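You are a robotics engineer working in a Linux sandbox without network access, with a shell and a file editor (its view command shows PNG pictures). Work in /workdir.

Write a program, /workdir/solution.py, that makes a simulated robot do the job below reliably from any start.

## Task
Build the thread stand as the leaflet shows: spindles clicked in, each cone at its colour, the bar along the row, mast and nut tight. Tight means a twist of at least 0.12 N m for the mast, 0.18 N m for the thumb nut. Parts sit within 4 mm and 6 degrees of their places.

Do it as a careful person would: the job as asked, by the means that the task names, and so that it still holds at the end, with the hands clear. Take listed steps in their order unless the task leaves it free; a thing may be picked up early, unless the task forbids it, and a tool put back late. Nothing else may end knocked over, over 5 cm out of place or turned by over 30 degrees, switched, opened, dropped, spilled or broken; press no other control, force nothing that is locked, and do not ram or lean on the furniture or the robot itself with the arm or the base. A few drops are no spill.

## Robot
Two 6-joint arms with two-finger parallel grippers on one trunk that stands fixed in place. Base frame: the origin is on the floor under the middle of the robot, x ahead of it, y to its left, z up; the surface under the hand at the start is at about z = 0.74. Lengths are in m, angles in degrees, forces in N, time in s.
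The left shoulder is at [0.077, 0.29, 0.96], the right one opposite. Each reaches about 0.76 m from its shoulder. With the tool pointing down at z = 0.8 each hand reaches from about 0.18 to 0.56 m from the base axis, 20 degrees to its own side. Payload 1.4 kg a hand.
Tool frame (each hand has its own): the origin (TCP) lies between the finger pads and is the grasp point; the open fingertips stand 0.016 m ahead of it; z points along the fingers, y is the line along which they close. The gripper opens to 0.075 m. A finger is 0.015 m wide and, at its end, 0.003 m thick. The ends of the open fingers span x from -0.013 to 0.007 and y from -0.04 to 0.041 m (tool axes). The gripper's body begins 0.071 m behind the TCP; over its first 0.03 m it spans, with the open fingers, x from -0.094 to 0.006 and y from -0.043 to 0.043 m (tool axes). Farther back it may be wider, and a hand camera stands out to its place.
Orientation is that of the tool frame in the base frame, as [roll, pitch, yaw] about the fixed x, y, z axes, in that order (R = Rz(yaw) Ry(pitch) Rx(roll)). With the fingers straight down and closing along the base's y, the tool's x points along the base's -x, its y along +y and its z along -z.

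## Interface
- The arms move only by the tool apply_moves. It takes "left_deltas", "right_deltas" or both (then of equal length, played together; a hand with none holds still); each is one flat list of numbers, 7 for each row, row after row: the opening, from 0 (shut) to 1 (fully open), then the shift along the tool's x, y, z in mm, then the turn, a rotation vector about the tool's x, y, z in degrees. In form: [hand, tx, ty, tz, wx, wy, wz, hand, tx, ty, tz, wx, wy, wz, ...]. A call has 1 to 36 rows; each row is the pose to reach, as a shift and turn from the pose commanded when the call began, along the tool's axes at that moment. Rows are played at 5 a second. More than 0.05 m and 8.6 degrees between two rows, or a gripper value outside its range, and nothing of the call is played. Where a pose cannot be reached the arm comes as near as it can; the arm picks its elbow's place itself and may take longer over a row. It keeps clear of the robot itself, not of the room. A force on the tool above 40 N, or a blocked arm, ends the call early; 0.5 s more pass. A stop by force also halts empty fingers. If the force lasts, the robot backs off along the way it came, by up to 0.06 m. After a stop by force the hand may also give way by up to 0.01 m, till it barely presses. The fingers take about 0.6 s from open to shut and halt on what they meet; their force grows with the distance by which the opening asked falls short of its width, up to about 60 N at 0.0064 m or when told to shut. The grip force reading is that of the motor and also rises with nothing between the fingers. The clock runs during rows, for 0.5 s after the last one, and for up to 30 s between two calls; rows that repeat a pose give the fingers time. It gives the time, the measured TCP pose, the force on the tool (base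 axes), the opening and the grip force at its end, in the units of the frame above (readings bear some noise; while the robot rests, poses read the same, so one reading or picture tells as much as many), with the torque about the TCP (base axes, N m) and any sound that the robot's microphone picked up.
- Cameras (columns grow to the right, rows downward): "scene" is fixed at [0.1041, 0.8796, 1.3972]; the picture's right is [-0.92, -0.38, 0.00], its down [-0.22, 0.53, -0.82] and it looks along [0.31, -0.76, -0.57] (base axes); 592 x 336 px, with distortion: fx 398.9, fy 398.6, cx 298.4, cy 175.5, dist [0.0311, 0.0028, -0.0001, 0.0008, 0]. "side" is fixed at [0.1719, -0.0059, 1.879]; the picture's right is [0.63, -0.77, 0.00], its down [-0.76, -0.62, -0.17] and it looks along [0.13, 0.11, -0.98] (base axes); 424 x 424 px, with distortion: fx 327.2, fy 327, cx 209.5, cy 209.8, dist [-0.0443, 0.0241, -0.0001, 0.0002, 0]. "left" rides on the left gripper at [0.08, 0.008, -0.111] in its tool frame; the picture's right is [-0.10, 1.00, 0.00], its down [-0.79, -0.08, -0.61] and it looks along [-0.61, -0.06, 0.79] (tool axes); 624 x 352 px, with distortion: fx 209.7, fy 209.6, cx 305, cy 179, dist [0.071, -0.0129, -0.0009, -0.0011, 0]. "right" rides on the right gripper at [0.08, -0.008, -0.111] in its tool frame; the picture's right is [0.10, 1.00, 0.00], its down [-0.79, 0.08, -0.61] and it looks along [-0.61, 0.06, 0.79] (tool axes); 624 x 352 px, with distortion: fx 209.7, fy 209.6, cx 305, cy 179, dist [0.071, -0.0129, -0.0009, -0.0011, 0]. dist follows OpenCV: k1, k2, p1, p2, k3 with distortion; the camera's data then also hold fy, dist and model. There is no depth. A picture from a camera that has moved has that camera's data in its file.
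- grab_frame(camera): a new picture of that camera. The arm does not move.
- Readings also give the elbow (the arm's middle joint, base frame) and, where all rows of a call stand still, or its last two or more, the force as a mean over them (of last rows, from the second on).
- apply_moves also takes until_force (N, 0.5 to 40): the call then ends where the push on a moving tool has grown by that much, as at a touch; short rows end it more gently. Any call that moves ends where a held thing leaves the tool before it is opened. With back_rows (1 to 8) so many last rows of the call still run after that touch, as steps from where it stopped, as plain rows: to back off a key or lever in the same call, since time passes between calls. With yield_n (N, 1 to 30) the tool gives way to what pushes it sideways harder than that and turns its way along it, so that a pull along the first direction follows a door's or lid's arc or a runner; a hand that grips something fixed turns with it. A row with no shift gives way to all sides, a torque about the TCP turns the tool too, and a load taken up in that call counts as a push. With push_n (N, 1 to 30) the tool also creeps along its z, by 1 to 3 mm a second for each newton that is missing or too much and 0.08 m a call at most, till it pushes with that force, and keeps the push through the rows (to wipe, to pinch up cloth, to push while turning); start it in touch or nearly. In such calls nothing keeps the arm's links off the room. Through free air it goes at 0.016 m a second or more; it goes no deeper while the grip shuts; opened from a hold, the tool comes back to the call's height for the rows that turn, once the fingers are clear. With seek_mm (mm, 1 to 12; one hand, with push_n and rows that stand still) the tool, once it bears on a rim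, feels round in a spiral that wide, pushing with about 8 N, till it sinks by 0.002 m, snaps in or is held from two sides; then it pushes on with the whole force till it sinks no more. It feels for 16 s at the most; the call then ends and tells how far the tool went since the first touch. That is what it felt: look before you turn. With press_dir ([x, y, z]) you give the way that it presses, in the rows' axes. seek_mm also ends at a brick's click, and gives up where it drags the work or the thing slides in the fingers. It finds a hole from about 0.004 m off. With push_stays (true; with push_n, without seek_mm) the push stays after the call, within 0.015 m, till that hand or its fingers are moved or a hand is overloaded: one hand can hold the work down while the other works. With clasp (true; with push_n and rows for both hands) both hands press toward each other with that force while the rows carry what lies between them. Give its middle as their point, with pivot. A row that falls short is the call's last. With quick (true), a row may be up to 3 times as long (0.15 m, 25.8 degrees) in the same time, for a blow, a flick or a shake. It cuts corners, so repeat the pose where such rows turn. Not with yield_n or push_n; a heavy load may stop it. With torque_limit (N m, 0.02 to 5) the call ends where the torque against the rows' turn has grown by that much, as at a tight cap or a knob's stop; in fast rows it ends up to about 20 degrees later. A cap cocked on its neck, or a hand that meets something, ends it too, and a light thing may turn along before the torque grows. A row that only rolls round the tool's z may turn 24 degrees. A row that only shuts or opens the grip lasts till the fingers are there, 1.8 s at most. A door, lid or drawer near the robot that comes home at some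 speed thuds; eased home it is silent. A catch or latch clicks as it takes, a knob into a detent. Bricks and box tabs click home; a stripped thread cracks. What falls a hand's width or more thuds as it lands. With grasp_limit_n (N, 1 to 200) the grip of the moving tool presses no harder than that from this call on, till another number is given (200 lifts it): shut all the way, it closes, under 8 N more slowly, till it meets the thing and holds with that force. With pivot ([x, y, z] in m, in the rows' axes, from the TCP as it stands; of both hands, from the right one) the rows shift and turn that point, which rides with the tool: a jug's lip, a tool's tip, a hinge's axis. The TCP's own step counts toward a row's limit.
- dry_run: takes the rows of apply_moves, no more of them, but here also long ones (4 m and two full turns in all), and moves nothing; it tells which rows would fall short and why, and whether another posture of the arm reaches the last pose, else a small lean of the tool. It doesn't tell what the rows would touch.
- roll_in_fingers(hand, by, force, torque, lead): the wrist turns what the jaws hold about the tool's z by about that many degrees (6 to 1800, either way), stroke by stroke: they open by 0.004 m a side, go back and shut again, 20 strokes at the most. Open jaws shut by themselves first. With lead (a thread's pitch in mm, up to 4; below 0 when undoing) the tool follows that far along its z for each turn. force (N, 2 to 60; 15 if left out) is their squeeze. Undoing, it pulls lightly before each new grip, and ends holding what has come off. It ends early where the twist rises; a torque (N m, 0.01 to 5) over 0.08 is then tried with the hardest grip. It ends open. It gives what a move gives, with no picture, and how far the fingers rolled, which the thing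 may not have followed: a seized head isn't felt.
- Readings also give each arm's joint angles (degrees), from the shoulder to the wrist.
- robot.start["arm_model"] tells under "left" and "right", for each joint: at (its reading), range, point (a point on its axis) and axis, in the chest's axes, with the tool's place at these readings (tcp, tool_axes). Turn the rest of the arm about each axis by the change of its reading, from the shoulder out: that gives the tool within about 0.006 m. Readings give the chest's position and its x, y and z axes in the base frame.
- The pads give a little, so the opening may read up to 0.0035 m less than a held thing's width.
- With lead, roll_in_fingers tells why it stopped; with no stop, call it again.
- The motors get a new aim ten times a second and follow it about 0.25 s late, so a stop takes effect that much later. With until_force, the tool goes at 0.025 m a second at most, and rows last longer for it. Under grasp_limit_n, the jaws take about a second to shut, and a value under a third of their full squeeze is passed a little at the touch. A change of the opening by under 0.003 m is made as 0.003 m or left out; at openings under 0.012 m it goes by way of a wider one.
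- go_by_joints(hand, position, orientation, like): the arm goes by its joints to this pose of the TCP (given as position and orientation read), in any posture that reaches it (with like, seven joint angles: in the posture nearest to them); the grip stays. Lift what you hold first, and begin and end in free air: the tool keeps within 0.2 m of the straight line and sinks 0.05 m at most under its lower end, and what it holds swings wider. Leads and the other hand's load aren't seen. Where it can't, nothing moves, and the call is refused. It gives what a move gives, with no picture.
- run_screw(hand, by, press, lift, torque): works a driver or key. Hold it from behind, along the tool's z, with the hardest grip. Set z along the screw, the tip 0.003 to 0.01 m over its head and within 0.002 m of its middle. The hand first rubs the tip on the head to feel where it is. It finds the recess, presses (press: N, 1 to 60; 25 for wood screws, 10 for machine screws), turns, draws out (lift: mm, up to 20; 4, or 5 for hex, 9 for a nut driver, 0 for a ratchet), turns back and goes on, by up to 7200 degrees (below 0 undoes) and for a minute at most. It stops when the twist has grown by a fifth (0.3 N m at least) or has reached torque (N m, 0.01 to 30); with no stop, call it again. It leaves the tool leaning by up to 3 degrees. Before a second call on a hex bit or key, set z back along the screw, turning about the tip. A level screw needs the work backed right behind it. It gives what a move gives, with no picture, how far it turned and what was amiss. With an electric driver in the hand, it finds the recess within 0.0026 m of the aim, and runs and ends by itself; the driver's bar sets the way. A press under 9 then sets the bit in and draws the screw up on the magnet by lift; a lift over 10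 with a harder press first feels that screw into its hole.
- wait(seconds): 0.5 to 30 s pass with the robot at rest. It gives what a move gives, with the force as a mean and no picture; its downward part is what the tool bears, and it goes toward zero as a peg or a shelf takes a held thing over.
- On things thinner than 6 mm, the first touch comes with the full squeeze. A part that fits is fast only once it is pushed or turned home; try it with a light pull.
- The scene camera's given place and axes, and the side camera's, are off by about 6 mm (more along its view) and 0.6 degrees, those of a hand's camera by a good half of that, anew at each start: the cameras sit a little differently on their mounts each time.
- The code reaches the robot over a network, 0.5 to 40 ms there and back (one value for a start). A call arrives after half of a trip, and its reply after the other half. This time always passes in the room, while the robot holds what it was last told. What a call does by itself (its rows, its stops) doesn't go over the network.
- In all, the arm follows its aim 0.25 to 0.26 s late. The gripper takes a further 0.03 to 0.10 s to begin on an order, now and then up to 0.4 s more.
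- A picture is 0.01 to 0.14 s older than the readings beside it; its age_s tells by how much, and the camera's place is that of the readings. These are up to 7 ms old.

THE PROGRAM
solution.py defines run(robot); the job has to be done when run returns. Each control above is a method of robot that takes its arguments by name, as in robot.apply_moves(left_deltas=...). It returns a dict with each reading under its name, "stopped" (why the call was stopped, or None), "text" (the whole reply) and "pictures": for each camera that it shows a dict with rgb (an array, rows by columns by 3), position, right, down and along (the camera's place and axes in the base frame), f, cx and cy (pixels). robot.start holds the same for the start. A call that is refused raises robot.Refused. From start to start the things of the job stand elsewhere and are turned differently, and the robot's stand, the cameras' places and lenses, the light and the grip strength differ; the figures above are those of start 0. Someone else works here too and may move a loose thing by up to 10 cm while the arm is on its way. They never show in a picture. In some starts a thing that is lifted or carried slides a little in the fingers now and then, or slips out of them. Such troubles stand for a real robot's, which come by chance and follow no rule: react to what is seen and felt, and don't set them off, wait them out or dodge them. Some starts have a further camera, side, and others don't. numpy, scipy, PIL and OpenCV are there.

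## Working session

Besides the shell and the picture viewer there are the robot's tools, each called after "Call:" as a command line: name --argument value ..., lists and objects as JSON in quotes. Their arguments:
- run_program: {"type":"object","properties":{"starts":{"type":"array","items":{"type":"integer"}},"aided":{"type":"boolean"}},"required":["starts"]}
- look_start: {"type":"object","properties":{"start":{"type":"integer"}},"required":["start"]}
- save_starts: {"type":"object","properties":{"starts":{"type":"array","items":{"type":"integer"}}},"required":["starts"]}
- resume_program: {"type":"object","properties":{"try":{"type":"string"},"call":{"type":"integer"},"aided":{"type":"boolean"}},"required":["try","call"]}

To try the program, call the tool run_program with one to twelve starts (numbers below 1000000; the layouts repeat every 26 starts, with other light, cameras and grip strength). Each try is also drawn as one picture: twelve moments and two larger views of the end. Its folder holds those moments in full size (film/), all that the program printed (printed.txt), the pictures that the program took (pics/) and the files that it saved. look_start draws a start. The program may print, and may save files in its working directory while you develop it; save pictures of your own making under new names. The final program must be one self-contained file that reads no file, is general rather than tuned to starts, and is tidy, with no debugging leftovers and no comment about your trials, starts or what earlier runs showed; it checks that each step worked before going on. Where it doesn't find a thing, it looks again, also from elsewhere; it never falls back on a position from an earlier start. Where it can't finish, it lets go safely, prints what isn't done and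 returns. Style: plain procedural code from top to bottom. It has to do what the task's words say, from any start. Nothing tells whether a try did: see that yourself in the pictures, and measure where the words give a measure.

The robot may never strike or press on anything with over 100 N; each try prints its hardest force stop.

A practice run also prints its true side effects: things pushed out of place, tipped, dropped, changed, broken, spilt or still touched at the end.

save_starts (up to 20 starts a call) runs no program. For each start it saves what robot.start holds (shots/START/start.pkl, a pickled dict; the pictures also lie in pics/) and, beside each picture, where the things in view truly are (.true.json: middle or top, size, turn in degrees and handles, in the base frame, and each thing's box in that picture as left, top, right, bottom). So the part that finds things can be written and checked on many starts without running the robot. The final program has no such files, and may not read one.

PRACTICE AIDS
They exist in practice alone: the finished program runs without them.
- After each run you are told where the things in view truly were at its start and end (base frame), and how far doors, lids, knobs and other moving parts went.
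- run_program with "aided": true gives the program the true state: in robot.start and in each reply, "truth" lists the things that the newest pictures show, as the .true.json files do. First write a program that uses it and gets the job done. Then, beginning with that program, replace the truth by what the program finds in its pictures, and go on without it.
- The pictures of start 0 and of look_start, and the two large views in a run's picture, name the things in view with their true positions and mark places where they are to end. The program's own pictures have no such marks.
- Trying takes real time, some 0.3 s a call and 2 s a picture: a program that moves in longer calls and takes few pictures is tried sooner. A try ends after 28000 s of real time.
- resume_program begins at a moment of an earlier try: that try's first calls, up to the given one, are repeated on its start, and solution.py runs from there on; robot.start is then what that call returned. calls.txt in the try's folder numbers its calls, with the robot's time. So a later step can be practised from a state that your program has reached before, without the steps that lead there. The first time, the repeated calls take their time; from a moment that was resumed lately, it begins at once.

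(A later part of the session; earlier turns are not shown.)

```bash
cd /workdir; cat src/f_find.py src/g_survey.py
```

```text
# ---------------------------------------------------------------- finding things on the table

CELL = 3 * MM
GRID = np.stack(np.meshgrid(np.arange(0.12, 0.82, CELL), np.arange(-0.66, 0.716, CELL), indexing='ij'), -1)
TABLE_COLOUR = np.array([0.78, 0.89, 1.0])
# Each paint's redness and yellowness, their spread, and its least and greatest brightness.
PAINTS = {'table': (-0.038, -0.06, 0.04, 0.5, 1.7), 'grey': (0.002, 0.014, 0.04, 0.56, 3), 'dark': (0, 0, 0.06, 0, 0.62),
          'wood': (0.095, 0.16, 0.07, 0.3, 3), 'brass': (0.085, 0.25, 0.1, 0.3, 3), 'yellow': (0.085, 0.33, 0.11, 0.4, 3),
          'orange': (0.28, 0.29, 0.13, 0.4, 3), 'teal': (-0.27, -0.11, 0.14, 0.2, 3), 'purple': (0.125, -0.14, 0.09, 0.2, 3)}


def disc(inner, outer):
    return lambda x, y: (np.hypot(x, y) >= inner) & (np.hypot(x, y) <= outer)


def oblong(length, width, hollow=None, at=(0, 0)):
    def covers(x, y):
        beyond = np.maximum(np.abs(x - at[0]) - length, np.abs(y - at[1]) - width)
        return (beyond <= 0) & (beyond >= -(hollow or np.inf))
    return covers


# What shows where a thing stands: paint, height, region (mm), and how much it counts, below 0 for its absence.
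STENCILS = {
    'base': [('grey', 12, oblong(172, 44), 1), ('grey', 12, oblong(200, 70, 14), -1)] + [
        (colour, 12, oblong(22, 10, at=(x, -39)), 1) for colour, x in zip(COLOURS, (-140, -56, 56, 140))],
    'rack': [('wood', 22, oblong(113, 28), 1), ('wood', 4, oblong(113, 28), 1), ('wood', 22, oblong(127, 42, 10), -1),
             ('free', 0, oblong(135, 50, 14), 1)],
    'bar': [('grey', 8, oblong(156, 7), 2), ('grey', 8, oblong(170, 22, 10), -2), ('free', 0, oblong(170, 40, 12), 1)],
    'leaflet': [('grey', 4, oblong(210, 25, at=(0, 25)), 1), ('free', 0, oblong(210, 15, at=(0, 15)), -1),
                ('free', 0, oblong(210, 12, at=(0, -12)), 1)],
    'dish': [('dark', 4, disc(0, 31), 1), ('dark', 4, disc(36, 44), -1), ('free', 0, disc(38, 48), 1)],
    'adapter': [('grey', 42, disc(4, 13), 1), ('grey', 22, disc(0, 14), 1), ('grey', 4, disc(0, 16), 1),
                ('free', 0, disc(0, 14), -1), ('free', 0, disc(26, 36), 3)],
    'cone': [('colour', 22, disc(0, 27), 1), ('colour', 90, disc(14, 24), 1), ('free', 0, disc(38, 50), 0.5)],
    'nut': [('brass', 12, disc(3, 11), 1), ('brass', 4, disc(0, 10), 1), ('free', 0, disc(18, 28), 2)]}
# Heights (mm) at which fallen parts are sought, and the paints by which they show.
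LEVELS = np.arange(4, 101, 6)
SIGNS = {'mast': ['thin'], 'spindle': ['thin'], 'dish': ['dark'], 'adapter': ['grey', 'thin'], 'cone': ['colour'],
         'bar': ['grey', 'thin'], 'nut': ['brass']}


def open_pixels(view, known=()):
    """1 where neither the hand nor one of the known things covers a picture."""
    eye, axes, _ = frame(view.arm.camera, view.stances)
    half = view.stances[view.arm.name].width / 2
    hand = np.array([(x, side * (y + half), z) for side in (1, -1) for x, y, z in (
        (0.009, 0.007, 0.02), (0.009, 0.036, -0.058), (-0.09, 0.036, -0.058))])
    hand = project(view.arm, (hand - view.arm.camera.place) @ view.arm.camera.R)
    shapes = [(shape.corners @ R.T + p - eye) @ axes for thing in known for p, R, _ in [frame(thing)] for shape in SOLIDS[thing.kind]]
    mask = np.ones(view.rgb.shape[:2], np.float32)
    for corners in [np.vstack([hand, hand + [0, 300]])] + [project(view.arm, seen) for seen in shapes if seen[:, 2].min() > 0.03]:
        cv2.fillConvexPoly(mask, cv2.convexHull(corners.round().astype(np.int32)), 0)
    return cv2.erode(mask, np.ones((5, 5))) if known else mask


def table_pixels(view, height, known=()):
    """Where the cells of the grid at a height lie in a picture, and how much that picture counts for each."""
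    eye, axes, _ = frame(view.arm.camera, view.stances)
    coarse = GRID[1::3, 1::3]
    seen = (np.dstack([coarse, np.full(coarse.shape[:2], TABLE + height * MM)]) - eye) @ axes
    pixels, weight = (cv2.resize(values.astype(np.float32), None, fx=3, fy=3)
                      for values in (project(view.arm, seen), (seen[..., 2] > 0.05) / (seen ** 2).sum(2)))
    return pixels, cv2.remap(open_pixels(view, known), pixels, None, cv2.INTER_NEAREST) * weight


def balance(arm, views):
    """Sets a camera's gains so that the table gets its standard colour."""
    middle = (np.abs(GRID - [0.42, 0]) < [0.2, 0.45]).all(2)
    colours = []
    for view in views:
        pixels, weight = table_pixels(view, 0)
        colours.append(sample(view.rgb, pixels)[middle & (weight > 0)].astype(float))
    colours = np.vstack(colours)
    hues = colours / (colours.sum(1, keepdims=True) + 1)
    arm.gain = TABLE_COLOUR / np.median(colours[np.abs(hues - np.median(hues, 0)).max(1) < 0.015], 0)


def likeness(image, paint):
    """How much each pixel looks like a paint; thin is whatever stands out from its surroundings."""
    soft = cv2.GaussianBlur(image, (0, 0), 0.6)
    if paint == 'thin':
        ground = cv2.medianBlur(np.clip(image * 120, 0, 255).astype(np.uint8), 27) / np.float32(120)
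        return np.clip(np.linalg.norm(soft - ground, axis=2) / 0.2 - 0.2, 0, 1)
    redness, yellowness, spread, darkest, brightest = PAINTS[paint]
    r, g, b = np.moveaxis(soft, 2, 0)
    total, bright = r + g + b + 0.15, np.maximum(np.maximum(r, g), b)
    off = (((r - g) / total - redness) ** 2 + (((r + g) / 2 - b) / total - yellowness) ** 2) / spread ** 2
    return (np.exp(-off * off) * np.clip(np.minimum(bright - darkest, brightest - bright) / 0.12 + 0.5, 0, 1)).astype(np.float32)


def chart(views, known=()):
    """Gives a function that maps, for a paint and a height, how far the pictures agree that the paint is there.

    A cell is free where any picture shows the bare table in it. Known things are left out of the pictures.
    """
    @lru_cache(1)
    def painted(paint):
        return [likeness(image_of(view), paint) for view in views]

    @lru_cache(None)
    def shown(paint, height):
        free, total, weights = 0, 0, 1
        for view, image in zip(views, painted('table' if paint == 'free' else paint)):
            pixels, weight = table_pixels(view, 0 if paint == 'free' else height, known)
            share = sample(image, pixels)
            free, total, weights = np.maximum(free, (weight > 0) * share), total + weight * share, weights + weight
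        return free if paint == 'free' else total / weights
    return shown


def table_edges(free):
    """The lines that bound the largest patch of bare table."""
    bare = cv2.morphologyEx((free > 0.8).astype(np.uint8), cv2.MORPH_OPEN, np.ones((9, 9), np.uint8))
    _, labels = cv2.connectedComponents(bare)
    return ConvexHull(GRID[labels == np.bincount(labels[bare > 0]).argmax()]).equations


def inside_table(points):
    """How far points are from the table's nearest edge."""
    return -(points[..., :2] @ world.table[:, :2].T + world.table[:, 2]).max(-1)


def match(maps, stencil, colour, lift, yaws):
    """For each cell, how well a stencil fits there, and at which of these yaws."""
    x, y = np.mgrid[-74:75, -74:75] * CELL / MM
    scores, best_yaws = np.zeros((2, *GRID.shape[:2]), np.float32)
    for yaw in yaws:
        score = 1
        for paint, height, region, weight in stencil:
            kernel = region(x * np.cos(yaw) + y * np.sin(yaw), y * np.cos(yaw) - x * np.sin(yaw)).astype(np.float32)
            kernel = kernel[np.ix_(*(np.abs(x[:, 0]) <= np.abs(axis[kernel > 0]).max() for axis in (x, y)))]
            shown = maps(colour if paint == 'colour' else paint, height + lift)
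            share = cv2.filter2D(shown, -1, kernel / kernel.sum(), borderType=cv2.BORDER_CONSTANT)
            score = score * np.clip(share if weight > 0 else 1 - share, 0.03, 1) ** abs(weight)
        scores, best_yaws = np.maximum(scores, score), np.where(score > scores, yaw, best_yaws)
    return scores ** (1 / len(stencil)), best_yaws


def gaps_over(things, height):
    """How far each cell of the grid at a height is from the nearest of these things."""
    cells = np.dstack([GRID, np.full(GRID.shape[:2], TABLE + height * MM)])
    return reduce(np.minimum, (gaps_to(thing, cells, np.array(0.0)) for thing in things), np.ones(GRID.shape[:2]))


def spot(maps, kind, colour=None, count=1, known=(), lifts=(0,)):
    """The best fitting places for standing things of a kind, where no known ones are; each has a score."""
    yaws = np.arange(-180, 0, 3.0) * DEG if kind in ('rack', 'bar') else np.zeros(1)
    yaws = np.arange(-135, -44, 3.0) * DEG if kind in ('base', 'leaflet') else yaws
    scores, yaws = np.swapaxes([match(maps, STENCILS[kind], colour, lift, yaws) for lift in lifts], 0, 1)
    for score, lift in zip(scores, lifts):
        score[gaps_over(known, lift + 14) < 12 * MM] = 0
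    found = []
    for _ in range(count):
        best = np.unravel_index(scores.argmax(), scores.shape)
        thing = make_thing(kind, [*GRID[best[1:]], TABLE + lifts[best[0]] * MM], posed(yaws[best], 0), colour=colour)
        thing.score = scores[best]
        scores[:, np.linalg.norm(GRID - thing.place[:2], axis=2) < 0.04] = 0
        found.append(thing)
    return found


def news(maps, paint, size):
    """For each cell at each level, how much more of a paint there is than at first, in patches of about a size."""
    more = np.array([maps(paint, level) - 0.8 * cv2.dilate(world.first_maps(paint, level), np.ones((3, 3))) for level in LEVELS])
    more = more.clip(0) * (inside_table(GRID) > 0.01)
    near, wide = (gaussian_filter(more, (0, spread / CELL, spread / CELL)) for spread in (size / 4, size * 1.5))
    return near - 0.7 * wide


def spot_fallen(maps, like, paint, count):
    """The poses in which a part covers the most of what is new, found by drawing and varying poses at random."""
    beads, draw, found = LOAD_BEADS[like.kind], world.random, []
    volume, own = news(maps, paint, beads[0, 3]), beads[:, :3] - BOUNDS[like.kind].mean(0)
    origin, cell = np.r_[GRID[0, 0], TABLE + LEVELS[0] * MM], np.array([CELL, CELL, (LEVELS[1] - LEVELS[0]) * MM])
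    volume, tries = np.moveaxis(volume, 0, 2), 20000
    for _ in range(count):
        odds = volume.clip(1e-3).ravel().astype(float) ** 4
        middles = origin + cell * np.column_stack(np.unravel_index(draw.choice(odds.size, tries, p=odds / odds.sum()), volume.shape))
        tilts = draw.choice([0, 90, 90] if like.kind in LYING else [0], tries) + draw.normal(0, 12, tries) * draw.random(tries)
        yaws = draw.uniform(0, 2 * np.pi, (2, tries))
        axes = turn(above(yaws[0])) @ turn(np.outer(tilts * DEG, [0, 1, 0])) @ turn(above(yaws[1]))
        for spread in (1, 0.7, 0.5, 0.3, 0.2, 0):
            points = middles[:, None] + own @ np.swapaxes(axes, 1, 2)
            scores = map_coordinates(volume, ((points - origin) / cell).T, order=1, mode='nearest').mean(0)
            scores -= 30 * (TABLE + 3 * MM - points[..., 2].min(1)).clip(0)
            best = np.argsort(-scores)[:150].repeat(20)
            middles = middles[best] + spread * draw.normal(0, 3 * MM, (len(best), 3))
            middles += spread * axes[best, :, np.ptp(own, axis=0).argmax()] * draw.normal(0, 0.15 * np.ptp(own), (len(best), 1))
            axes = turn(spread * draw.normal(0, 4 * DEG, (len(best), 3))) @ axes[best]
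        found.append(centred(like, middles[0], axes[0]))
        found[-1].score = scores.max()  # DEV
        volume[np.linalg.norm(GRID[:, :, None] - points[best[0], :, :2], axis=3).min(2) < 0.012 + beads[0, 3]] = 0
    return found


# ---------------------------------------------------------------- survey and calibration

FIXED = 1e-6
ON_TABLE = np.array([8 * MM, 8 * MM, FIXED, FIXED, FIXED, 2 * DEG])
FALLEN = np.array([3 * MM, 8 * MM, 8 * MM, 4 * DEG, 3 * DEG, 0.4 * DEG])
TUMBLED = np.array([6 * MM, 6 * MM, 6 * MM, 8 * DEG, 8 * DEG, 3 * DEG])
# Tool x, y, z, yaw and pitch (degrees) from which the left hand surveys its side; the right one mirrors them.
OUTLOOKS = np.array([(0.24, 0.47, 1.0, 0, 3), (0.32, 0.50, 0.99, -55, 22), (0.36, 0.30, 1.0, -10, 8),
                     (0.26, 0.24, 1.0, -5, 3), (0.26, 0.08, 1.02, -12, 12), (0.38, 0.10, 1.06, -25, 25),
                     (0.30, 0.0, 1.06, -75, 27), (0.30, 0.20, 0.98, 70, 14)])
WANTED = [('rack', None, 1), ('bar', None, 1), *(('cone', colour, 1) for colour in COLOURS), ('dish', None, 4),
          ('adapter', None, 4), ('nut', None, 1)]


def calibrate(views, reaches):
    """Fits joint offsets, camera mounts and the base's pose to these pictures; returns those that show the base."""
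    base = world.base
    free = [(base.slack, [0.05, 0.05, FIXED, FIXED, FIXED, 6 * DEG]), (base.bias, 0.3)]
    sightings = [(view, [base]) for view in views]
    for arm in world.arms:
        free += [(arm.zero, 2.2 * DEG), (arm.shift, 10 * MM), (arm.camera.slack, [3.5 * MM] * 3 + [0.35 * DEG] * 3)]
        sightings += [(view, fingers_of(arm, view.stances[arm.name].width)) for view in views if view.arm is arm][:2]
    free += [(view.stances[view.arm.name].play, PLAY) for view in views]
    found = fit(sightings, free, reaches)
    return [view for view in views if support(found, base, view) > 0.4]


def shows_base(view):
    return len(visible_edges(view, world.base, screens(view.arm, view.stances)).pixels) > 70


def find_base(views):
    """Finds the base plate in each arm's pictures and makes both arms agree on where it is."""
    world.base, anchors = None, []
    for arm in world.arms:
        own = [view for view in views if view.arm is arm]
        balance(arm, own)
        own.sort(key=lambda view: -table_pixels(view, 0)[1][(np.abs(GRID - [0.4, 0.04]) < [0.1, 0.25]).all(2)].clip(0, 1).sum())
        seen, view = max(((spot(chart([view]), 'base')[0], view) for view in own[:4]), key=lambda pair: pair[0].score)
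        if seen.score < 0.15:
            raise Setback(f'the {arm.name} camera does not find the base')
        world.base = world.base or seen
        p, R, _ = frame(world.base)
        swing = yaw_of(R) - yaw_of(seen.R)
        foot = arm.point[0] + arm.shift
        arm.zero[0] += swing * arm.axis[0, 2]
        arm.shift += p - foot - posed(swing, 0) @ (seen.place - foot)
        anchors.append(view)
        calibrate(anchors, (12, 6, 5, 4, 3, 2))
    return calibrate([view for view in views if shows_base(view)], (26, 6, 4, 3, 2))


def level(thing):
    """Takes over a thing's fitted place and heading, with the thing standing upright at its old height."""
    p, R, _ = frame(thing)
    put(thing, [p[0], p[1], thing.place[2]], posed(yaw_of(R), 0))


def viewpoints(arm, target, distances, elevations, skews, margin):
    """The free postures with the target in the clear part of the picture, and the camera's place in each."""
    around, distance, elevation, skew, below = (values.ravel() for values in np.meshgrid(
        np.arange(0, 360, 15) * DEG, distances, np.array(elevations) * DEG, np.array(skews) * DEG, [14 * DEG, 25 * DEG]))
    eyes = target + distance[:, None] * np.c_[np.cos(elevation) * np.cos(around), np.cos(elevation) * np.sin(around),
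                                              np.sin(elevation)]
    R = facing(around + np.pi + skew, 52.4 * DEG - elevation + below)
    q, ok = solve(arm, eyes - R @ arm.camera.place, R)
    ok &= wrist_is_safe(q) & (q > arm.low + 3 * DEG).all(1) & (q < arm.high - 3 * DEG).all(1)
    ok[ok] = clearance(arm, q[ok], WIDEST, arm.load) > margin
    return q[ok], eyes[ok]


def look_from(arm, postures):
    """Takes a picture from each of these postures that can be reached, and parks the arm."""
    views = []
    for q in postures:
        try:
            travel(arm, q)
        except Setback as setback:
            print(f'a view is left out: {setback}')
            continue
        views.append(look(arm))
    park(arm)
    return views


def look_round(scatter):
    """Pictures of the whole table from above all that may stand on it."""
    for arm in sorted(world.arms, key=lambda arm: -abs(tool_pose(arm)[0][1])):
        park(arm)
    zone = make_thing('zone', [0.4, 0, TABLE])
    world.things.append(zone)
    views = []
    try:
        for arm in world.arms:
            side = np.sign(arm.point[0, 1])
            poses = OUTLOOKS + scatter * world.random.uniform(-1, 1, OUTLOOKS.shape) * [0.03, 0.06, 0, 15, 0]
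            q, ok = solve(arm, poses[:, :3] * [1, side, 1], facing(poses[:, 3] * side * DEG, poses[:, 4] * DEG))
            views += look_from(arm, q[ok & (clearance(arm, q, WIDEST, arm.load) > 0.02)])
    finally:
        forget(zone)
    return views


def look_closely(arm, target, count, distances=(0.24, 0.3)):
    """Pictures of a place from postures that differ as much as they can."""
    q, _ = viewpoints(arm, target, distances, [35, 50, 65], [0], 0.035)
    chosen = [arm.q]
    for _ in range(min(count, len(q))):
        chosen.append(q[np.linalg.norm(q[:, None] - chosen, axis=2).min(1).argmax()])
    return look_from(arm, sorted(chosen[1:], key=lambda posture: posture[5]))


def refine(views, things):
    """Sharpens the places of things that stand on the table; returns how well the pictures bear each out."""
    sightings = [(view, things) for view in views]
    free = [(thing.slack, ON_TABLE) for thing in things] + [(view.stances[view.arm.name].play, PLAY) for view in views]
    found = fit(sightings, free, (5, 3, 2))
    for thing in things:
        level(thing)
    return [support(found, thing) for thing in things]


def fill_rack(views, rack, counts):
    """Finds out in which of the rack's holes the mast and the spindles stand."""
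    holes = list(np.arange(-2, 3) * 45 * MM)
    for kind in ('mast', 'spindle'):
        rods = [make_thing(kind, [x, 0, 10 * MM], parent=rack) for x in holes] if counts[kind] else []
        for rod in rods:
            found = fit([(view, [rod]) for view in views], [(rod.slack, [1.5 * MM] * 3 + [0.5 * DEG] * 3)], (3, 2))
            rod.score = support(found, rod)
            rod.slack[:] = 0
        say(kind, 'in rack', np.array([rod.score for rod in rods]))  # DEV
        for rod in sorted(rods, key=lambda rod: -rod.score)[:counts[kind]]:
            if rod.score > 0.4:
                world.things.append(rod)
                holes.remove(rod.place[0])


def is_placed(thing):
    return thing is not world.base and root_of(thing) is world.base


def take_stock(views):
    """Replaces what is known of the loose things by what these pictures show."""
    dev_snapshot('stock', views)  # DEV
    kept = [thing for thing in world.things if is_placed(thing) or any(thing is arm.load for arm in world.arms)]
    rests, maps = things_of('rest'), chart(views)
    world.things, world.table = [world.base] + kept, table_edges(maps('free', 0))
    if refine(views, [world.base])[0] < 0.5:
        seen = spot(maps, 'base')[0]
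        put(world.base, seen.place, seen.R)
        refine(views, [world.base])
    world.things += [leaflet for leaflet in spot(maps, 'leaflet') if leaflet.score > 0.6]
    loose = []
    for kind, colour, count in WANTED:
        count -= sum(thing.kind == kind and thing.colour == colour for thing in kept)
        known, lifts = (world.things + loose, (0, 14)) if kind == 'bar' else (world.things + loose + rests, (0,))
        loose += [thing for thing in spot(maps, kind, colour, count, known, lifts) if thing.score > (0.4 if kind == 'nut' else 0.55)]
    world.things += loose
    for thing, borne in zip(loose, refine(views, loose)):
        thing.borne = borne
        say('  ', thing.kind, thing.colour, place_of(thing) * 1000, 'score %.2f borne %.2f' % (thing.score, borne))  # DEV
        if borne < (0.28 if thing.kind == 'cone' else 0.42):
            forget(thing)
        elif thing.kind == 'bar' and thing.place[2] > TABLE:
            rests = [make_thing('rest', [*thing.place[:2], TABLE], thing.R)]
    world.things += rests
    for rack in things_of('rack'):
        fill_rack(views, rack, {'mast': 1 - len(things_of('mast')), 'spindle': 4 - len(things_of('spindle'))})


def first_survey(scatter):
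    """Finds the base, calibrates both arms on it from afar and from close by, and finds all the parts."""
    world.things = [make_thing('zone', [0.4, 0, TABLE])]
    for arm in world.arms:
        arm.zero[:], arm.shift[:], arm.camera.slack[:] = 0, 0, 0
    views = look_round(scatter)
    world.things = []
    showing = calibrate(find_base(views), (3, 2, 1.5))
    take_stock(views)
    close = [view for arm in world.arms for view in look_closely(arm, place_of(world.base), 4)]
    showing = calibrate(showing + [view for view in close if shows_base(view)], (10, 4, 2.5, 1.5, 1.5))
    if min(sum(view.arm is arm for view in showing) for arm in world.arms) < 3:
        raise Setback('the base is not seen well enough to calibrate the arms')
    say('calibrated', len(showing), [(a.zero / DEG, a.shift * 1000, a.camera.slack[:3] * 1000) for a in world.arms])  # DEV
    level(world.base)
    take_stock(views + close)
    world.first_maps, world.calibrated = chart(views), True


def poses_near(guess):
    """The ways in which a part may stand or lie with its middle over a guessed place."""
    kind = guess.kind
    poses = [make_thing(kind, guess.place, guess.R, colour=guess.colour)]
    if kind in LYING:
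        data = LYING[kind]
        turns, shifts = ([0, 180], [-0.012, 0, 0.012]) if kind in RODS else (np.arange(0, 360, 30), [0])
        for R in posed(yaw_of(guess.R) + np.array(turns) * DEG, data.tilt):
            for shift in shifts:
                poses.append(make_thing(kind, guess.place + data.height * UP - (data.middle + shift) * R[:, 2], R, colour=guess.colour))
                poses[-1].pivot = data.middle * UP
    return poses


def weigh(part, views, doubt, reach):
    """Fits a part to pictures from the pose that it has, and notes how well they bear it out."""
    plays = [view.stances[view.arm.name].play for view in views]
    before = np.array(plays)
    found = fit([(view, [part]) for view in views], [(part.slack, doubt)] + [(play, 3 * PLAY + 0.2 * DEG) for play in plays], (reach, 5, 3, 2))
    part.borne, part.score = support(found, part), merit(found)
    for play, old in zip(plays, before):
        play[:] = old


def likeliest_pose(views, guess, reach):
    """The part as it best fits the nearest pictures round a guessed place: flat on its ground or, less likely, leaning."""
    poses = poses_near(guess)
    views = [view for view in views if len(visible_edges(view, poses[0], screens(view.arm, view.stances)).pixels) > 8]
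    views = sorted(views, key=lambda view: np.linalg.norm(frame(view.arm.camera, view.stances)[0] - guess.place))[:5]
    for part in poses:
        weigh(part, views, FALLEN * [0.7, 1, 1, 3, 0.2, 1] if lies(part) else ON_TABLE, reach)
    for part in sorted(poses, key=lambda part: -part.score)[:3]:
        poses.append(make_thing(part.kind, *frame(part)[:2], colour=part.colour))
        poses[-1].pivot = part.pivot
        weigh(poses[-1], views, TUMBLED, 5)
        poses[-1].score -= 1.5 * len(views)
    part = max(poses, key=lambda part: part.score)
    say('   pose', part.kind, guess.place * 1000, 'stencil %.2f' % getattr(guess, 'score', 0), 'lies' if lies(part) else 'stands', place_of(part) * 1000, frame(part)[1][:, 2], 'borne %.2f' % part.borne, ' '.join('%.1f(%s%.0f)' % (p.score, 'LS'[not lies(p)], yaw_of(frame(p)[1]) / DEG) for p in sorted(poses, key=lambda p: -p.score)[:4]))  # DEV
    put(part, *frame(part)[:2])
    part.guess = make_thing(part.kind, [*(part.place + part.R @ part.pivot)[:2], guess.place[2]], posed(yaw_of(part.R), 0), colour=part.colour)
    return part


def examine(views, part):
    """Looks closely at a part that is not made out for sure, and keeps it as it then seems, if it is there at all."""
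    arm = min(world.arms, key=lambda arm: np.linalg.norm(part.guess.place - arm.point[0]))
    views += look_closely(arm, part.guess.place, 4, (0.17, 0.2)) or look_closely(arm, part.guess.place, 3)
    forget(part)
    part = likeliest_pose(views, part.guess, 14)
    world.things += [part] * int(part.borne > 0.45)


def seek_fallen(views):
    """Finds the parts that are missing or fit badly; they may lie on their sides, or on top of other things."""
    dev_snapshot('seek', views)  # DEV
    maps = chart(views)
    for part in [thing for thing in world.things if thing.kind in ('adapter', 'nut') and thing.parent is None and thing.borne < 0.6]:
        part.guess = part
        examine(views, part)
    for kind, colour, count in [('mast', None, 1), ('spindle', None, 4)] + WANTED[1:]:
        def missing():
            return count - sum(thing.kind == kind and thing.colour == colour for thing in world.things)

        if missing():
            guesses = spot(maps, kind, colour, 3, world.things, (0, 13, 22))
            if kind in LYING:
                guesses += spot(maps, kind, colour, 6 if kind in RODS else 3, world.things, (0, 13), lying=True)
            for part in sorted((likeliest_pose(views, guess, 6) for guess in guesses), key=lambda part: -part.score)[:missing() + 2]:
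                if missing() and part.borne > 0.25 and room_for(part, part.place[None], part.R)[0] > -0.015:
                    world.things.append(part)
                    examine(views, part)
```

```bash
cd /workdir; cat src/h_plan.py src/j_run.py src/x_dev.py
```

```text
# ---------------------------------------------------------------- choosing arm, grip and heading


def handling(tip, width, hover, approach, rim, seat, release, dip, proof, pitches, force=200):
    return SimpleNamespace(tip=tip * MM, width=width * MM, hover=hover * MM, approach=approach * MM, rim=rim * MM,
                           seat=seat * MM, release=release * MM, dip=dip * MM, proof=proof * MM, force=force,
                           opening=min(WIDEST, (width + 20) * MM), pitches=np.arange(pitches[0], pitches[1] + 1, 5) * DEG)


# Height of the fingertips on the part and its width there; how far above the part and above its rim the hand starts
# to look; heights of its foot over the table at the rim, on its seat and where it may be let go; how far it is dipped
# past the rim, and how far it has to go to count as entered; the fingers' pitches.
PARTS = {'mast': handling(190, 21, 50, 30, 29.5, 17.5, 17.5, 7.5, 3.8, (5, 60)),
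         'spindle': handling(69, 7, 70, 40, 29.5, 17, 17, 9, 4.5, (5, 60)),
         'dish': handling(6.5, 20, 90, 40, 114, 33.5, 70, 15, 10, (-25, 60)),
         'adapter': handling(14, 33, 90, 40, 113.5, 48, 85, 15, 10, (-25, 60)),
         'cone': handling(75, 54, 70, 50, 91, 35.5, 37, 12, 6, (-20, 60), force=15),
         'bar': handling(2.5, 18, 80, 22, 247, 228.5, 228.5, 12, 7, (10, 45)),
         'nut': handling(6, 24, 90, 25, 247, 236.5, 239, 7, 2.6, (-25, 60))}
# For a part on its side: its tilt, the height of its axis, how far below that the fingertips go, where along it its
# middle is, and where it can be gripped.
LYING = {kind: SimpleNamespace(tilt=tilt * DEG, height=height * MM, wrap=wrap * MM, middle=middle * MM, holds=np.array(holds) * MM)
         for kind, tilt, height, wrap, middle, *holds in (
             ('mast', 90, 10, 8, 115, 198), ('spindle', 92, 5, 5.3, 50, 75, 88, 55, 35), ('adapter', 94, 15.5, 7, 21, 19),
             ('cone', 93, 28, 7, 56, 62, 78), ('nut', 90, 12, 7, 10, 11))}
LYING_PITCHES = np.array([-40, -35, -30, -25, -20, -10, 0, 10, 20, 30, 40]) * DEG
RODS = ('mast', 'spindle')
THREADED = ('mast', 'nut')
PAD = np.array([-1.5, 0, 9]) * MM
TURNS = np.arange(-110, 111, 10) * DEG
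NO_WAY = 50.0


def tip_over(hold, sense, at):
    """A hold with the part turned forward or back by a right angle, about a point of its axis."""
    axes = hold[1] @ posed(0, sense * 90 * DEG)
    return hold[0] + at * (hold[1][:, 2] - axes[:, 2]), axes


def make_grip(kind, arm, pitch, lean=0.0, draw=0.0, sense=0, at=None):
    """A way to take a part that stands, or that lies with its top ahead (sense 1) or behind (sense -1).

    hold is the part's foot and axes in the tool's axes; stand is the same as if it stood under the gripped point.
    """
    at = at or PARTS[kind].tip
    R = turn([-lean, 0, 0]) @ facing(0, pitch)
    height = at - (LYING[kind].wrap if sense else 17 * MM * abs(lean)) - (FINGER_EDGE[1:3] * [1, 0, 1] @ R[2]).min()
    stand = -R.T @ [-R[0] @ PAD, (height - 4 * MM) * np.tan(lean), height], R.T
    cost = abs(at - LYING[kind].holds[0]) / 0.02 if sense else (pitch / (25 * DEG) - 1) ** 2 + abs(draw) / (8 * MM)
    return SimpleNamespace(kind=kind, arm=arm, pitch=pitch, lean=lean, draw=draw, sense=sense, at=at, cost=cost, stand=stand,
                           hold=tip_over(stand, sense, at), opening=PARTS[kind].opening + 1.2 * abs(draw) - 4 * MM * abs(sense))


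def grips(part):
    """The ways to take a part. To stay off the robot's body, the hand may lean aside and draw the bar over as it shuts."""
    if lies(part):
        return [make_grip(part.kind, arm, pitch, sense=sense, at=at) for arm in world.arms for pitch in LYING_PITCHES
                for sense in (1, -1) for at in LYING[part.kind].holds]
    slants = [(0, 0)] + [(13 * DEG * side, draw * MM * side) for side in (1, -1) for draw in (7, 14)] * (part.kind == 'bar')
    return [make_grip(part.kind, arm, pitch, *slant) for arm in world.arms for pitch in PARTS[part.kind].pitches for slant in slants]


def upright_foot(part, grip):
    """Where a part's foot would be if it stood upright under the point that is gripped."""
    p, R, _ = frame(part)
    return p + (R[:, 2] - UP) * grip.at


def hold_of(part):
    (p, R, _), (p_tool, R_tool, _) = frame(part), frame(part.parent)
    return R_tool.T @ (p - p_tool), R_tool.T @ R


def tool_for(hold, foot, yaw, offset=np.zeros(3)):
    """The tool pose that has a held part upright with this heading, at an offset from a foot along its own axes."""
    heading = posed(np.ravel(yaw), 0).reshape(np.shape(yaw) + (3, 3))
    R = heading @ hold[1].T
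    return foot + apply(heading, offset) - R @ hold[0], R


def way_in(grip, rise):
    """The offset from which the hand comes down on a part."""
    return np.multiply.outer(rise, [np.tan(max(-grip.pitch, 0)), np.tan(grip.lean), 1]) + [0, grip.draw, 0]


def share_hidden(arm, q, target):
    """For each posture, how much of a small patch round a target is hidden from the hand's camera."""
    p, R = tool_pose(arm, q)
    poses = [(thing, *frame(thing)[:2]) for thing in world.things if thing.kind in PARTS and thing is not arm.load]
    blockers = [pose for pose in poses if 0.02 < np.hypot(*(pose[1] - target)[:2]) < 0.2] + [(world.ledge, *frame(world.ledge)[:2])]
    patch = target + np.array([(7, 0, 0), (-7, 0, 0), (0, 7, 0), (0, -7, 0)]) * MM
    return np.mean([hidden(p + R @ arm.camera.place, point, blockers) for point in patch], 0)


def column_costs(arm, hold, foot, yaws, offsets, width, ignore=(), watched=None):
    """For each heading, how awkward it is to move the hand through these offsets from a foot.

    watched is a height over the foot that the camera should see. After setbacks, chance has a say too.
    """
    q, ok = solve(arm, *tool_for(hold, foot, yaws[:, None], offsets))
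    room = np.minimum(q - arm.low, arm.high - q).min((1, 2))
    ok = (ok & wrist_is_safe(q)).all(1) & (room > 2 * DEG)
    costs = np.full(len(yaws), np.inf)
    if not ok.any():
        return costs
    q, postures = q[ok], q[ok].reshape(-1, 6)
    gaps = clearance(arm, postures, width, ignore=ignore, mind_other=False).reshape(len(q), -1).min(1)
    costs[ok] = np.where(gaps < (1 if arm.load else 2.5) * MM, np.inf, 5 * np.clip(1 - gaps / 0.016, 0, 1) ** 2 + (5 * DEG / room[ok]) ** 2
                         + (np.abs(q[..., 4] - 90 * DEG).max(1) / (70 * DEG)) ** 2
                         + (np.abs(q[..., 5]).max(1) / (130 * DEG)) ** 2 + (25 * DEG / q[..., 2].min(1)) ** 2)
    if watched is not None and np.isfinite(costs).any():
        costs[ok] += 5 * share_hidden(arm, postures, foot + watched * UP).reshape(len(q), -1).mean(1)
    return costs + np.clip(world.setbacks - 1, 0, 2) * (world.random.uniform() + world.random.uniform(size=len(yaws)))


def headings(arm, kind, foot, row, sense=0):
    """The headings that a part may be handled with; the bar and parts on their sides are gripped along their row."""
    along = yaw_of(frame(row)[1]) + np.array([0, np.pi])
    return along[[int(sense < 0)]] if sense else along if kind == 'bar' else bearing(arm, foot) + TURNS


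def best(costs, yaws):
    return costs.min(), yaws[costs.argmin()]


def beads_at(part, feet, axes):
    own = LOAD_BEADS[part.kind]
    return feet[:, None] + own[:, :3] @ np.swapaxes(axes, -1, -2), own[:, 3]


def room_for(part, feet, axes):
    """How far a part would be from all other things in each of these poses."""
    return np.min([gaps_to(thing, *beads_at(part, feet, axes)).min(1) for thing in world.things if thing is not part], 0)


def picking(part, grip, spot=None):
    """The cost and the heading of the best way to take a part with this grip, where it is or at another spot."""
    grip = make_grip(part.kind, grip.arm, grip.pitch) if spot and grip.lean else grip
    foot, (place, axes, _) = upright_foot(spot or part, grip), frame(spot or part)
    yaws = headings(grip.arm, part.kind, foot, spot or part, grip.sense)
    way = way_in(grip, [5 * MM * abs(grip.sense), 0.025, 0.05, PARTS[part.kind].hover])
    costs = column_costs(grip.arm, grip.stand, foot, yaws, way, grip.opening + 4 * MM,
                         [part] + things_of('rest') * (part.kind == 'bar' and not spot), grip.at * (1 if grip.sense else 0.6))
    if way[:, :2].any() and np.isfinite(costs).any():
        for offset in way[2:]:
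            costs[room_for(part, place + posed(yaws, 0) @ offset, axes) < 3 * MM] = np.inf
    return best(costs, yaws)


def on_base(seat, height):
    p, R, _ = frame(world.base)
    return p + R @ (seat + height * UP)


def clockwise_runs(costs):
    """For each heading, over how many further headings the hand can turn clockwise."""
    runs = np.zeros(len(costs), int)
    for k in range(1, len(costs)):
        runs[k] = runs[k - 1] + 1 if np.isfinite(costs[k] + costs[k - 1]) else 0
    return runs


def placing(arm, kind, hold, seat):
    """The cost and the heading of the best way to bring a held part down to its seat."""
    data, foot = PARTS[kind], on_base(seat, 0)
    yaws = headings(arm, kind, foot, world.base)
    heights = np.linspace(data.release, data.rim + data.approach, 5)
    costs = column_costs(arm, hold, foot, yaws, above(heights), data.width + 16 * MM, watched=data.rim)
    if kind in THREADED:
        runs = clockwise_runs(column_costs(arm, hold, foot, yaws, above([data.rim - 8 * MM, data.rim + 0.02]), data.opening))
        costs += np.where(runs >= 6, 0.3 * np.clip(10 - runs, 0, 4), np.inf)
    elif data.release > data.seat:
        costs += np.isinf(column_costs(arm, hold, foot, yaws, above([data.seat + 5 * MM]), data.width + 16 * MM))
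    return best(costs, yaws)


def picking_costs(part, spot=None, wanted=True):
    options = grips(part)
    return np.array([picking(part, grip, spot)[0] + grip.cost if asked else np.inf
                     for grip, asked in zip(options, np.broadcast_to(wanted, len(options)))])


def placing_costs(part, seat):
    """For each grip, the cost of bringing a part to a seat; the fingers must point down by at least a little."""
    return np.array([np.inf if grip.lean or grip.sense < 0 or grip.hold[1][2, 2] > -0.3 else placing(grip.arm, part.kind, grip.hold, seat)[0]
                     for grip in grips(part)])


def stack_at(seat):
    return [thing for thing in world.things if thing.parent is world.base and abs(thing.place[0] - seat[0]) < 0.01]


def open_seats(kind):
    return [seat for seat in ([MIDDLE] if kind in ('mast', 'bar', 'nut') else SEATS)
            if all(thing.kind != kind for thing in stack_at(seat))]


def belongs(part, seat):
    return part.colour is None or SEATS[COLOURS.index(part.colour), 0] == seat[0]


def free_spots(part, lying):
    """Places on the table with room for a part to stand or to lie, the middle ones first."""
    turns = np.arange(0, 360, 30) if lying else [0, 45, 90, 135] if part.kind == 'bar' else [0]
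    x, y, yaws = (values.ravel() for values in np.meshgrid(np.arange(0.24, 0.6, 0.04), np.arange(-0.4, 0.46, 0.05), np.array(turns) * DEG))
    feet, axes = np.c_[x, y, np.full(len(x), TABLE)], posed(yaws, lying * 90 * DEG)
    if lying:
        feet += LYING[part.kind].height * UP - LYING[part.kind].holds[0] * axes[..., 2]
    centres, radii = beads_at(part, feet, axes)
    ok = (room_for(part, feet, axes) > (0.015 if lying else 0.03)) & ((inside_table(centres) - radii).min(1) > 0.025)
    order = np.argsort(np.hypot(x - 0.38, y) + lying * world.random.uniform(0, 0.3, len(x)))
    return [make_thing(part.kind, feet[k], axes[k]) for k in order if ok[k]]


def plan_relay(part, taking, bringing):
    """The grip and the free spot by which a part gets to where it can be taken to its seat."""
    options, wanted = [], (taking < min(np.sort(taking)[10], NO_WAY)) | (bringing < NO_WAY)
    for spot in free_spots(part, lies(part))[:150 if lies(part) else 40] * int(taking.min() < NO_WAY):
        standing = picking_costs(part, spot, wanted | (not lies(part)))
        cost = (taking + standing).min() + (standing + bringing).min()
        if cost < NO_WAY:
            options.append((cost, grips(part)[(taking + standing).argmin()], spot))
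        if len(options) == 6:
            break
    return min(options, key=lambda option: option[0])[1:] if options else None


def plan_next(kind):
    """Which part to take next, with which grip, for which seat, and where to set it down on the way, if need be."""
    dev_snapshot('plan', kind)  # DEV
    parts, seats = [part for part in things_of(kind) if not is_placed(part)], open_seats(kind)
    parts = [part for part in parts if lies(part)] or parts
    if not parts:
        raise Setback(f'no {kind} is in sight')
    taking, bringing = [picking_costs(part) for part in parts], [placing_costs(parts[0], seat) for seat in seats]
    costs = np.array([[min((a + b).min(), NO_WAY) if belongs(part, seat) else 10 * NO_WAY
                       for seat, b in zip(seats, bringing)] for part, a in zip(parts, taking)])
    for i, j in sorted(zip(*linear_sum_assignment(costs)), key=lambda pair: (abs(seats[pair[1]][0]), costs[pair])):
        say('plan', kind, place_of(parts[i]) * 1000, seats[j][0], 'cost %.1f' % costs[i, j])  # DEV
        if costs[i, j] < NO_WAY:
            return parts[i], grips(parts[i])[(taking[i] + bringing[j]).argmin()], seats[j], None
        if belongs(parts[i], seats[j]):
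            relay = plan_relay(parts[i], taking[i], bringing[j])
            if relay:
                return parts[i], relay[0], seats[j], relay[1]
    raise Setback(f'no {kind} can be brought to its seat')


def plan_bar_ahead(bar):
    """The grip and the spot to which to move the bar now, if the cones would leave no room to take it later."""
    taking, bringing = picking_costs(bar), placing_costs(bar, MIDDLE)
    present = world.things
    world.things = present + [make_thing('cone', seat + PARTS['cone'].seat * UP, parent=world.base) for seat in SEATS]
    relay = plan_relay(bar, taking, bringing) if (picking_costs(bar) + bringing).min() > 7 else None
    world.things = present
    return relay


# ---------------------------------------------------------------- the job

ORDER = ['mast', 'spindle', 'dish', 'adapter', 'cone', 'bar', 'nut']
PATIENCE = 9


def held_part():
    return world.arms[0].load or world.arms[1].load


def unfinished():
    """The parts that are on their seats, but not known to be home."""
    return [thing for thing in world.things if is_placed(thing) and not thing.home]


def note_loss(part):
    """A part has left the fingers; over its seat, it may have fallen onto it."""
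    over_seat = np.hypot(*(place_of(part) - on_base(part.seat, 0))[:2]) < 0.015
    part.parent.load, part.pivot, part.entered, part.fast = None, np.zeros(3), False, part.kind not in RODS + THREADED
    put(part, on_base(part.seat, PARTS[part.kind].seat), frame(world.base)[1], world.base)
    if not over_seat:
        forget(part)


def back_off(arm):
    """Frees a hand after a setback and lifts it clear; a part that is still in the fingers stays there."""
    part = arm.load
    if part and not has_hold(arm, part.kind):
        note_loss(part)
    if arm.load and arm.load.entered:
        return
    if not arm.load and arm.opening == 0:
        set_fingers(arm, min(WIDEST, max(arm.width, PARTS[part.kind].width if part else 0) + 16 * MM))
    for _ in range(7):
        if clearance(arm, arm.q[None], arm.width, arm.load, mind_other=False)[0] < 0.016:
            rise(arm, 0.02)


def recover(setback):
    """Frees the hands and, unless the held part is just to be tried again, finds out how things stand now."""
    for arm in world.arms:
        back_off(arm)
    part = held_part()
    if world.calibrated and not (part and (part.entered or isinstance(setback, Miss))):
        views = look_round(1)
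        take_stock(views)
        for part in unfinished():
            check_seated(world.arms[0], part)
            if not any(thing is part for thing in world.things):
                take_stock(views)
        seek_fallen(views)


def advance(kind):
    """Does the next thing that the parts of a kind need."""
    dev_snapshot('advance', kind)  # DEV
    part = held_part()
    if not part and unfinished():
        part = unfinished()[0]
        return tighten(part) if part.kind in THREADED else seat_again(part)
    if not part:
        bar = things_of('bar') if kind == 'cone' and len(open_seats(kind)) == 4 else []
        relay = plan_bar_ahead(bar[0]) if bar else None
        part, grip, seat, spot = (bar[0], relay[0], MIDDLE, relay[1]) if relay else plan_next(kind)
        part.seat, part.spot, part.tries = seat, spot, 0
        take(part, grip)
    part.tries += 1
    if part.spot or (part.tries > (4 if part.kind in RODS else 2) and not part.entered):
        set_down(part, part.spot or part.origin)
    else:
        assemble(part, part.seat)


def undone():
    return [kind for kind in ORDER if open_seats(kind) or not all(thing.home for thing in things_of(kind))]


def stand_clear():
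    """Lets go of what is still held, where it is safe, and takes both hands away."""
    part = held_part()
    if part and part.entered:
        withdraw(part, part.seat)
    elif part:
        set_down(part, part.origin)
    for arm in world.arms:
        park(arm)


def set_up(robot):
    world.robot, world.heard, world.random = robot, [], np.random.default_rng(0)
    world.arms = make_arm('left'), make_arm('right')
    world.trunk, world.ledge, world.base = make_thing('trunk', [0, 0, TABLE]), make_thing('ledge', [0, 0, TABLE]), None
    world.things, world.calibrated, world.setbacks = [], False, 0
    for arm in world.arms:
        mount_camera(arm)


def run(robot):
    set_up(robot)
    dev_resume(robot)  # DEV
    setback = None
    while undone() and world.setbacks < PATIENCE:
        finished = sum(thing.home for thing in world.things)
        try:
            if setback:
                recover(setback)
            setback = None
            if not world.calibrated:
                first_survey(min(world.setbacks, 1))
            if undone():
                advance(undone()[0])
        except (Setback, robot.Refused) as trouble:
            print(f'setback: {trouble}')
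            setback, world.setbacks = trouble, world.setbacks + 1
            if world.setbacks > DEV.patience: return  # DEV
        if sum(thing.home for thing in world.things) > finished:
            world.setbacks = int(bool(setback))
    for _ in range(3):
        try:
            for arm in world.arms * bool(setback):
                back_off(arm)
            stand_clear()
            break
        except (Setback, robot.Refused) as trouble:
            print(f'clearing the hands: {trouble}')
            setback = trouble
    print('not done: ' + ', '.join(undone()) if undone() else 'the thread stand is built')


import pickle, time, traceback, io, builtins, weakref, os
np.set_printoptions(precision=2, suppress=True, linewidth=220)
PICS = {}
DEV = SimpleNamespace(on=True, echo=False, patience=5, pics=0, resume=None)


class Snap(pickle.Pickler):
    def persistent_id(self, obj):
        e = PICS.get(id(obj))
        if e and e[1]() is obj: return e[0]
        if obj is world.robot: return 'robot'


def dev_snapshot(tag, *what):
    if DEV.on:
        f = io.BytesIO(); Snap(f).dump((world, what))
        with open('log.pkl', 'ab') as o: pickle.dump((tag, getattr(world, 'calls', 0), f.getvalue()), o)


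def dev_resume(robot):
    pass


def flush():
    say('cpu', time.process_time())


def dev_reply(r):
    world.calls = getattr(world, 'calls', 0) + 1
    t = ' | '.join(l for l in r['text'].split('\n') if not l.startswith(('left_', 'right_', 'chest', 'clock')) and 'joints allow' not in l)
    if DEV.on:
        with open('moves.pkl', 'ab') as o: pickle.dump((world.calls, [(a.aim, a.q, a.wrench, a.width, a.lag.copy()) for a in world.arms]), o)
    if r['stopped'] or 'reach' in t or 'heard' in t:
        say('!!', t[:200])


def dev_look(view, reply):
    world.calls = view.call = getattr(world, 'calls', 0) + 1
    view.truth = reply.get('truth')
    PICS[id(view.rgb)] = (DEV.pics, weakref.ref(view.rgb)); DEV.pics += 1
    if view.truth and DEV.on:
        with open('truth.pkl', 'ab') as o: pickle.dump((world.calls, view.truth), o)


def say(*a):
    line = '%4d %6.1f ' % (getattr(world, 'calls', 0), getattr(world, 'clock', 0)) + ' '.join(str(x) for x in a)
    if DEV.on:
        with open('log.txt', 'a') as o: o.write(line + '\n')
    if DEV.echo: builtins.print(line)


def print(*a):
    say('PRINT', *a)
```

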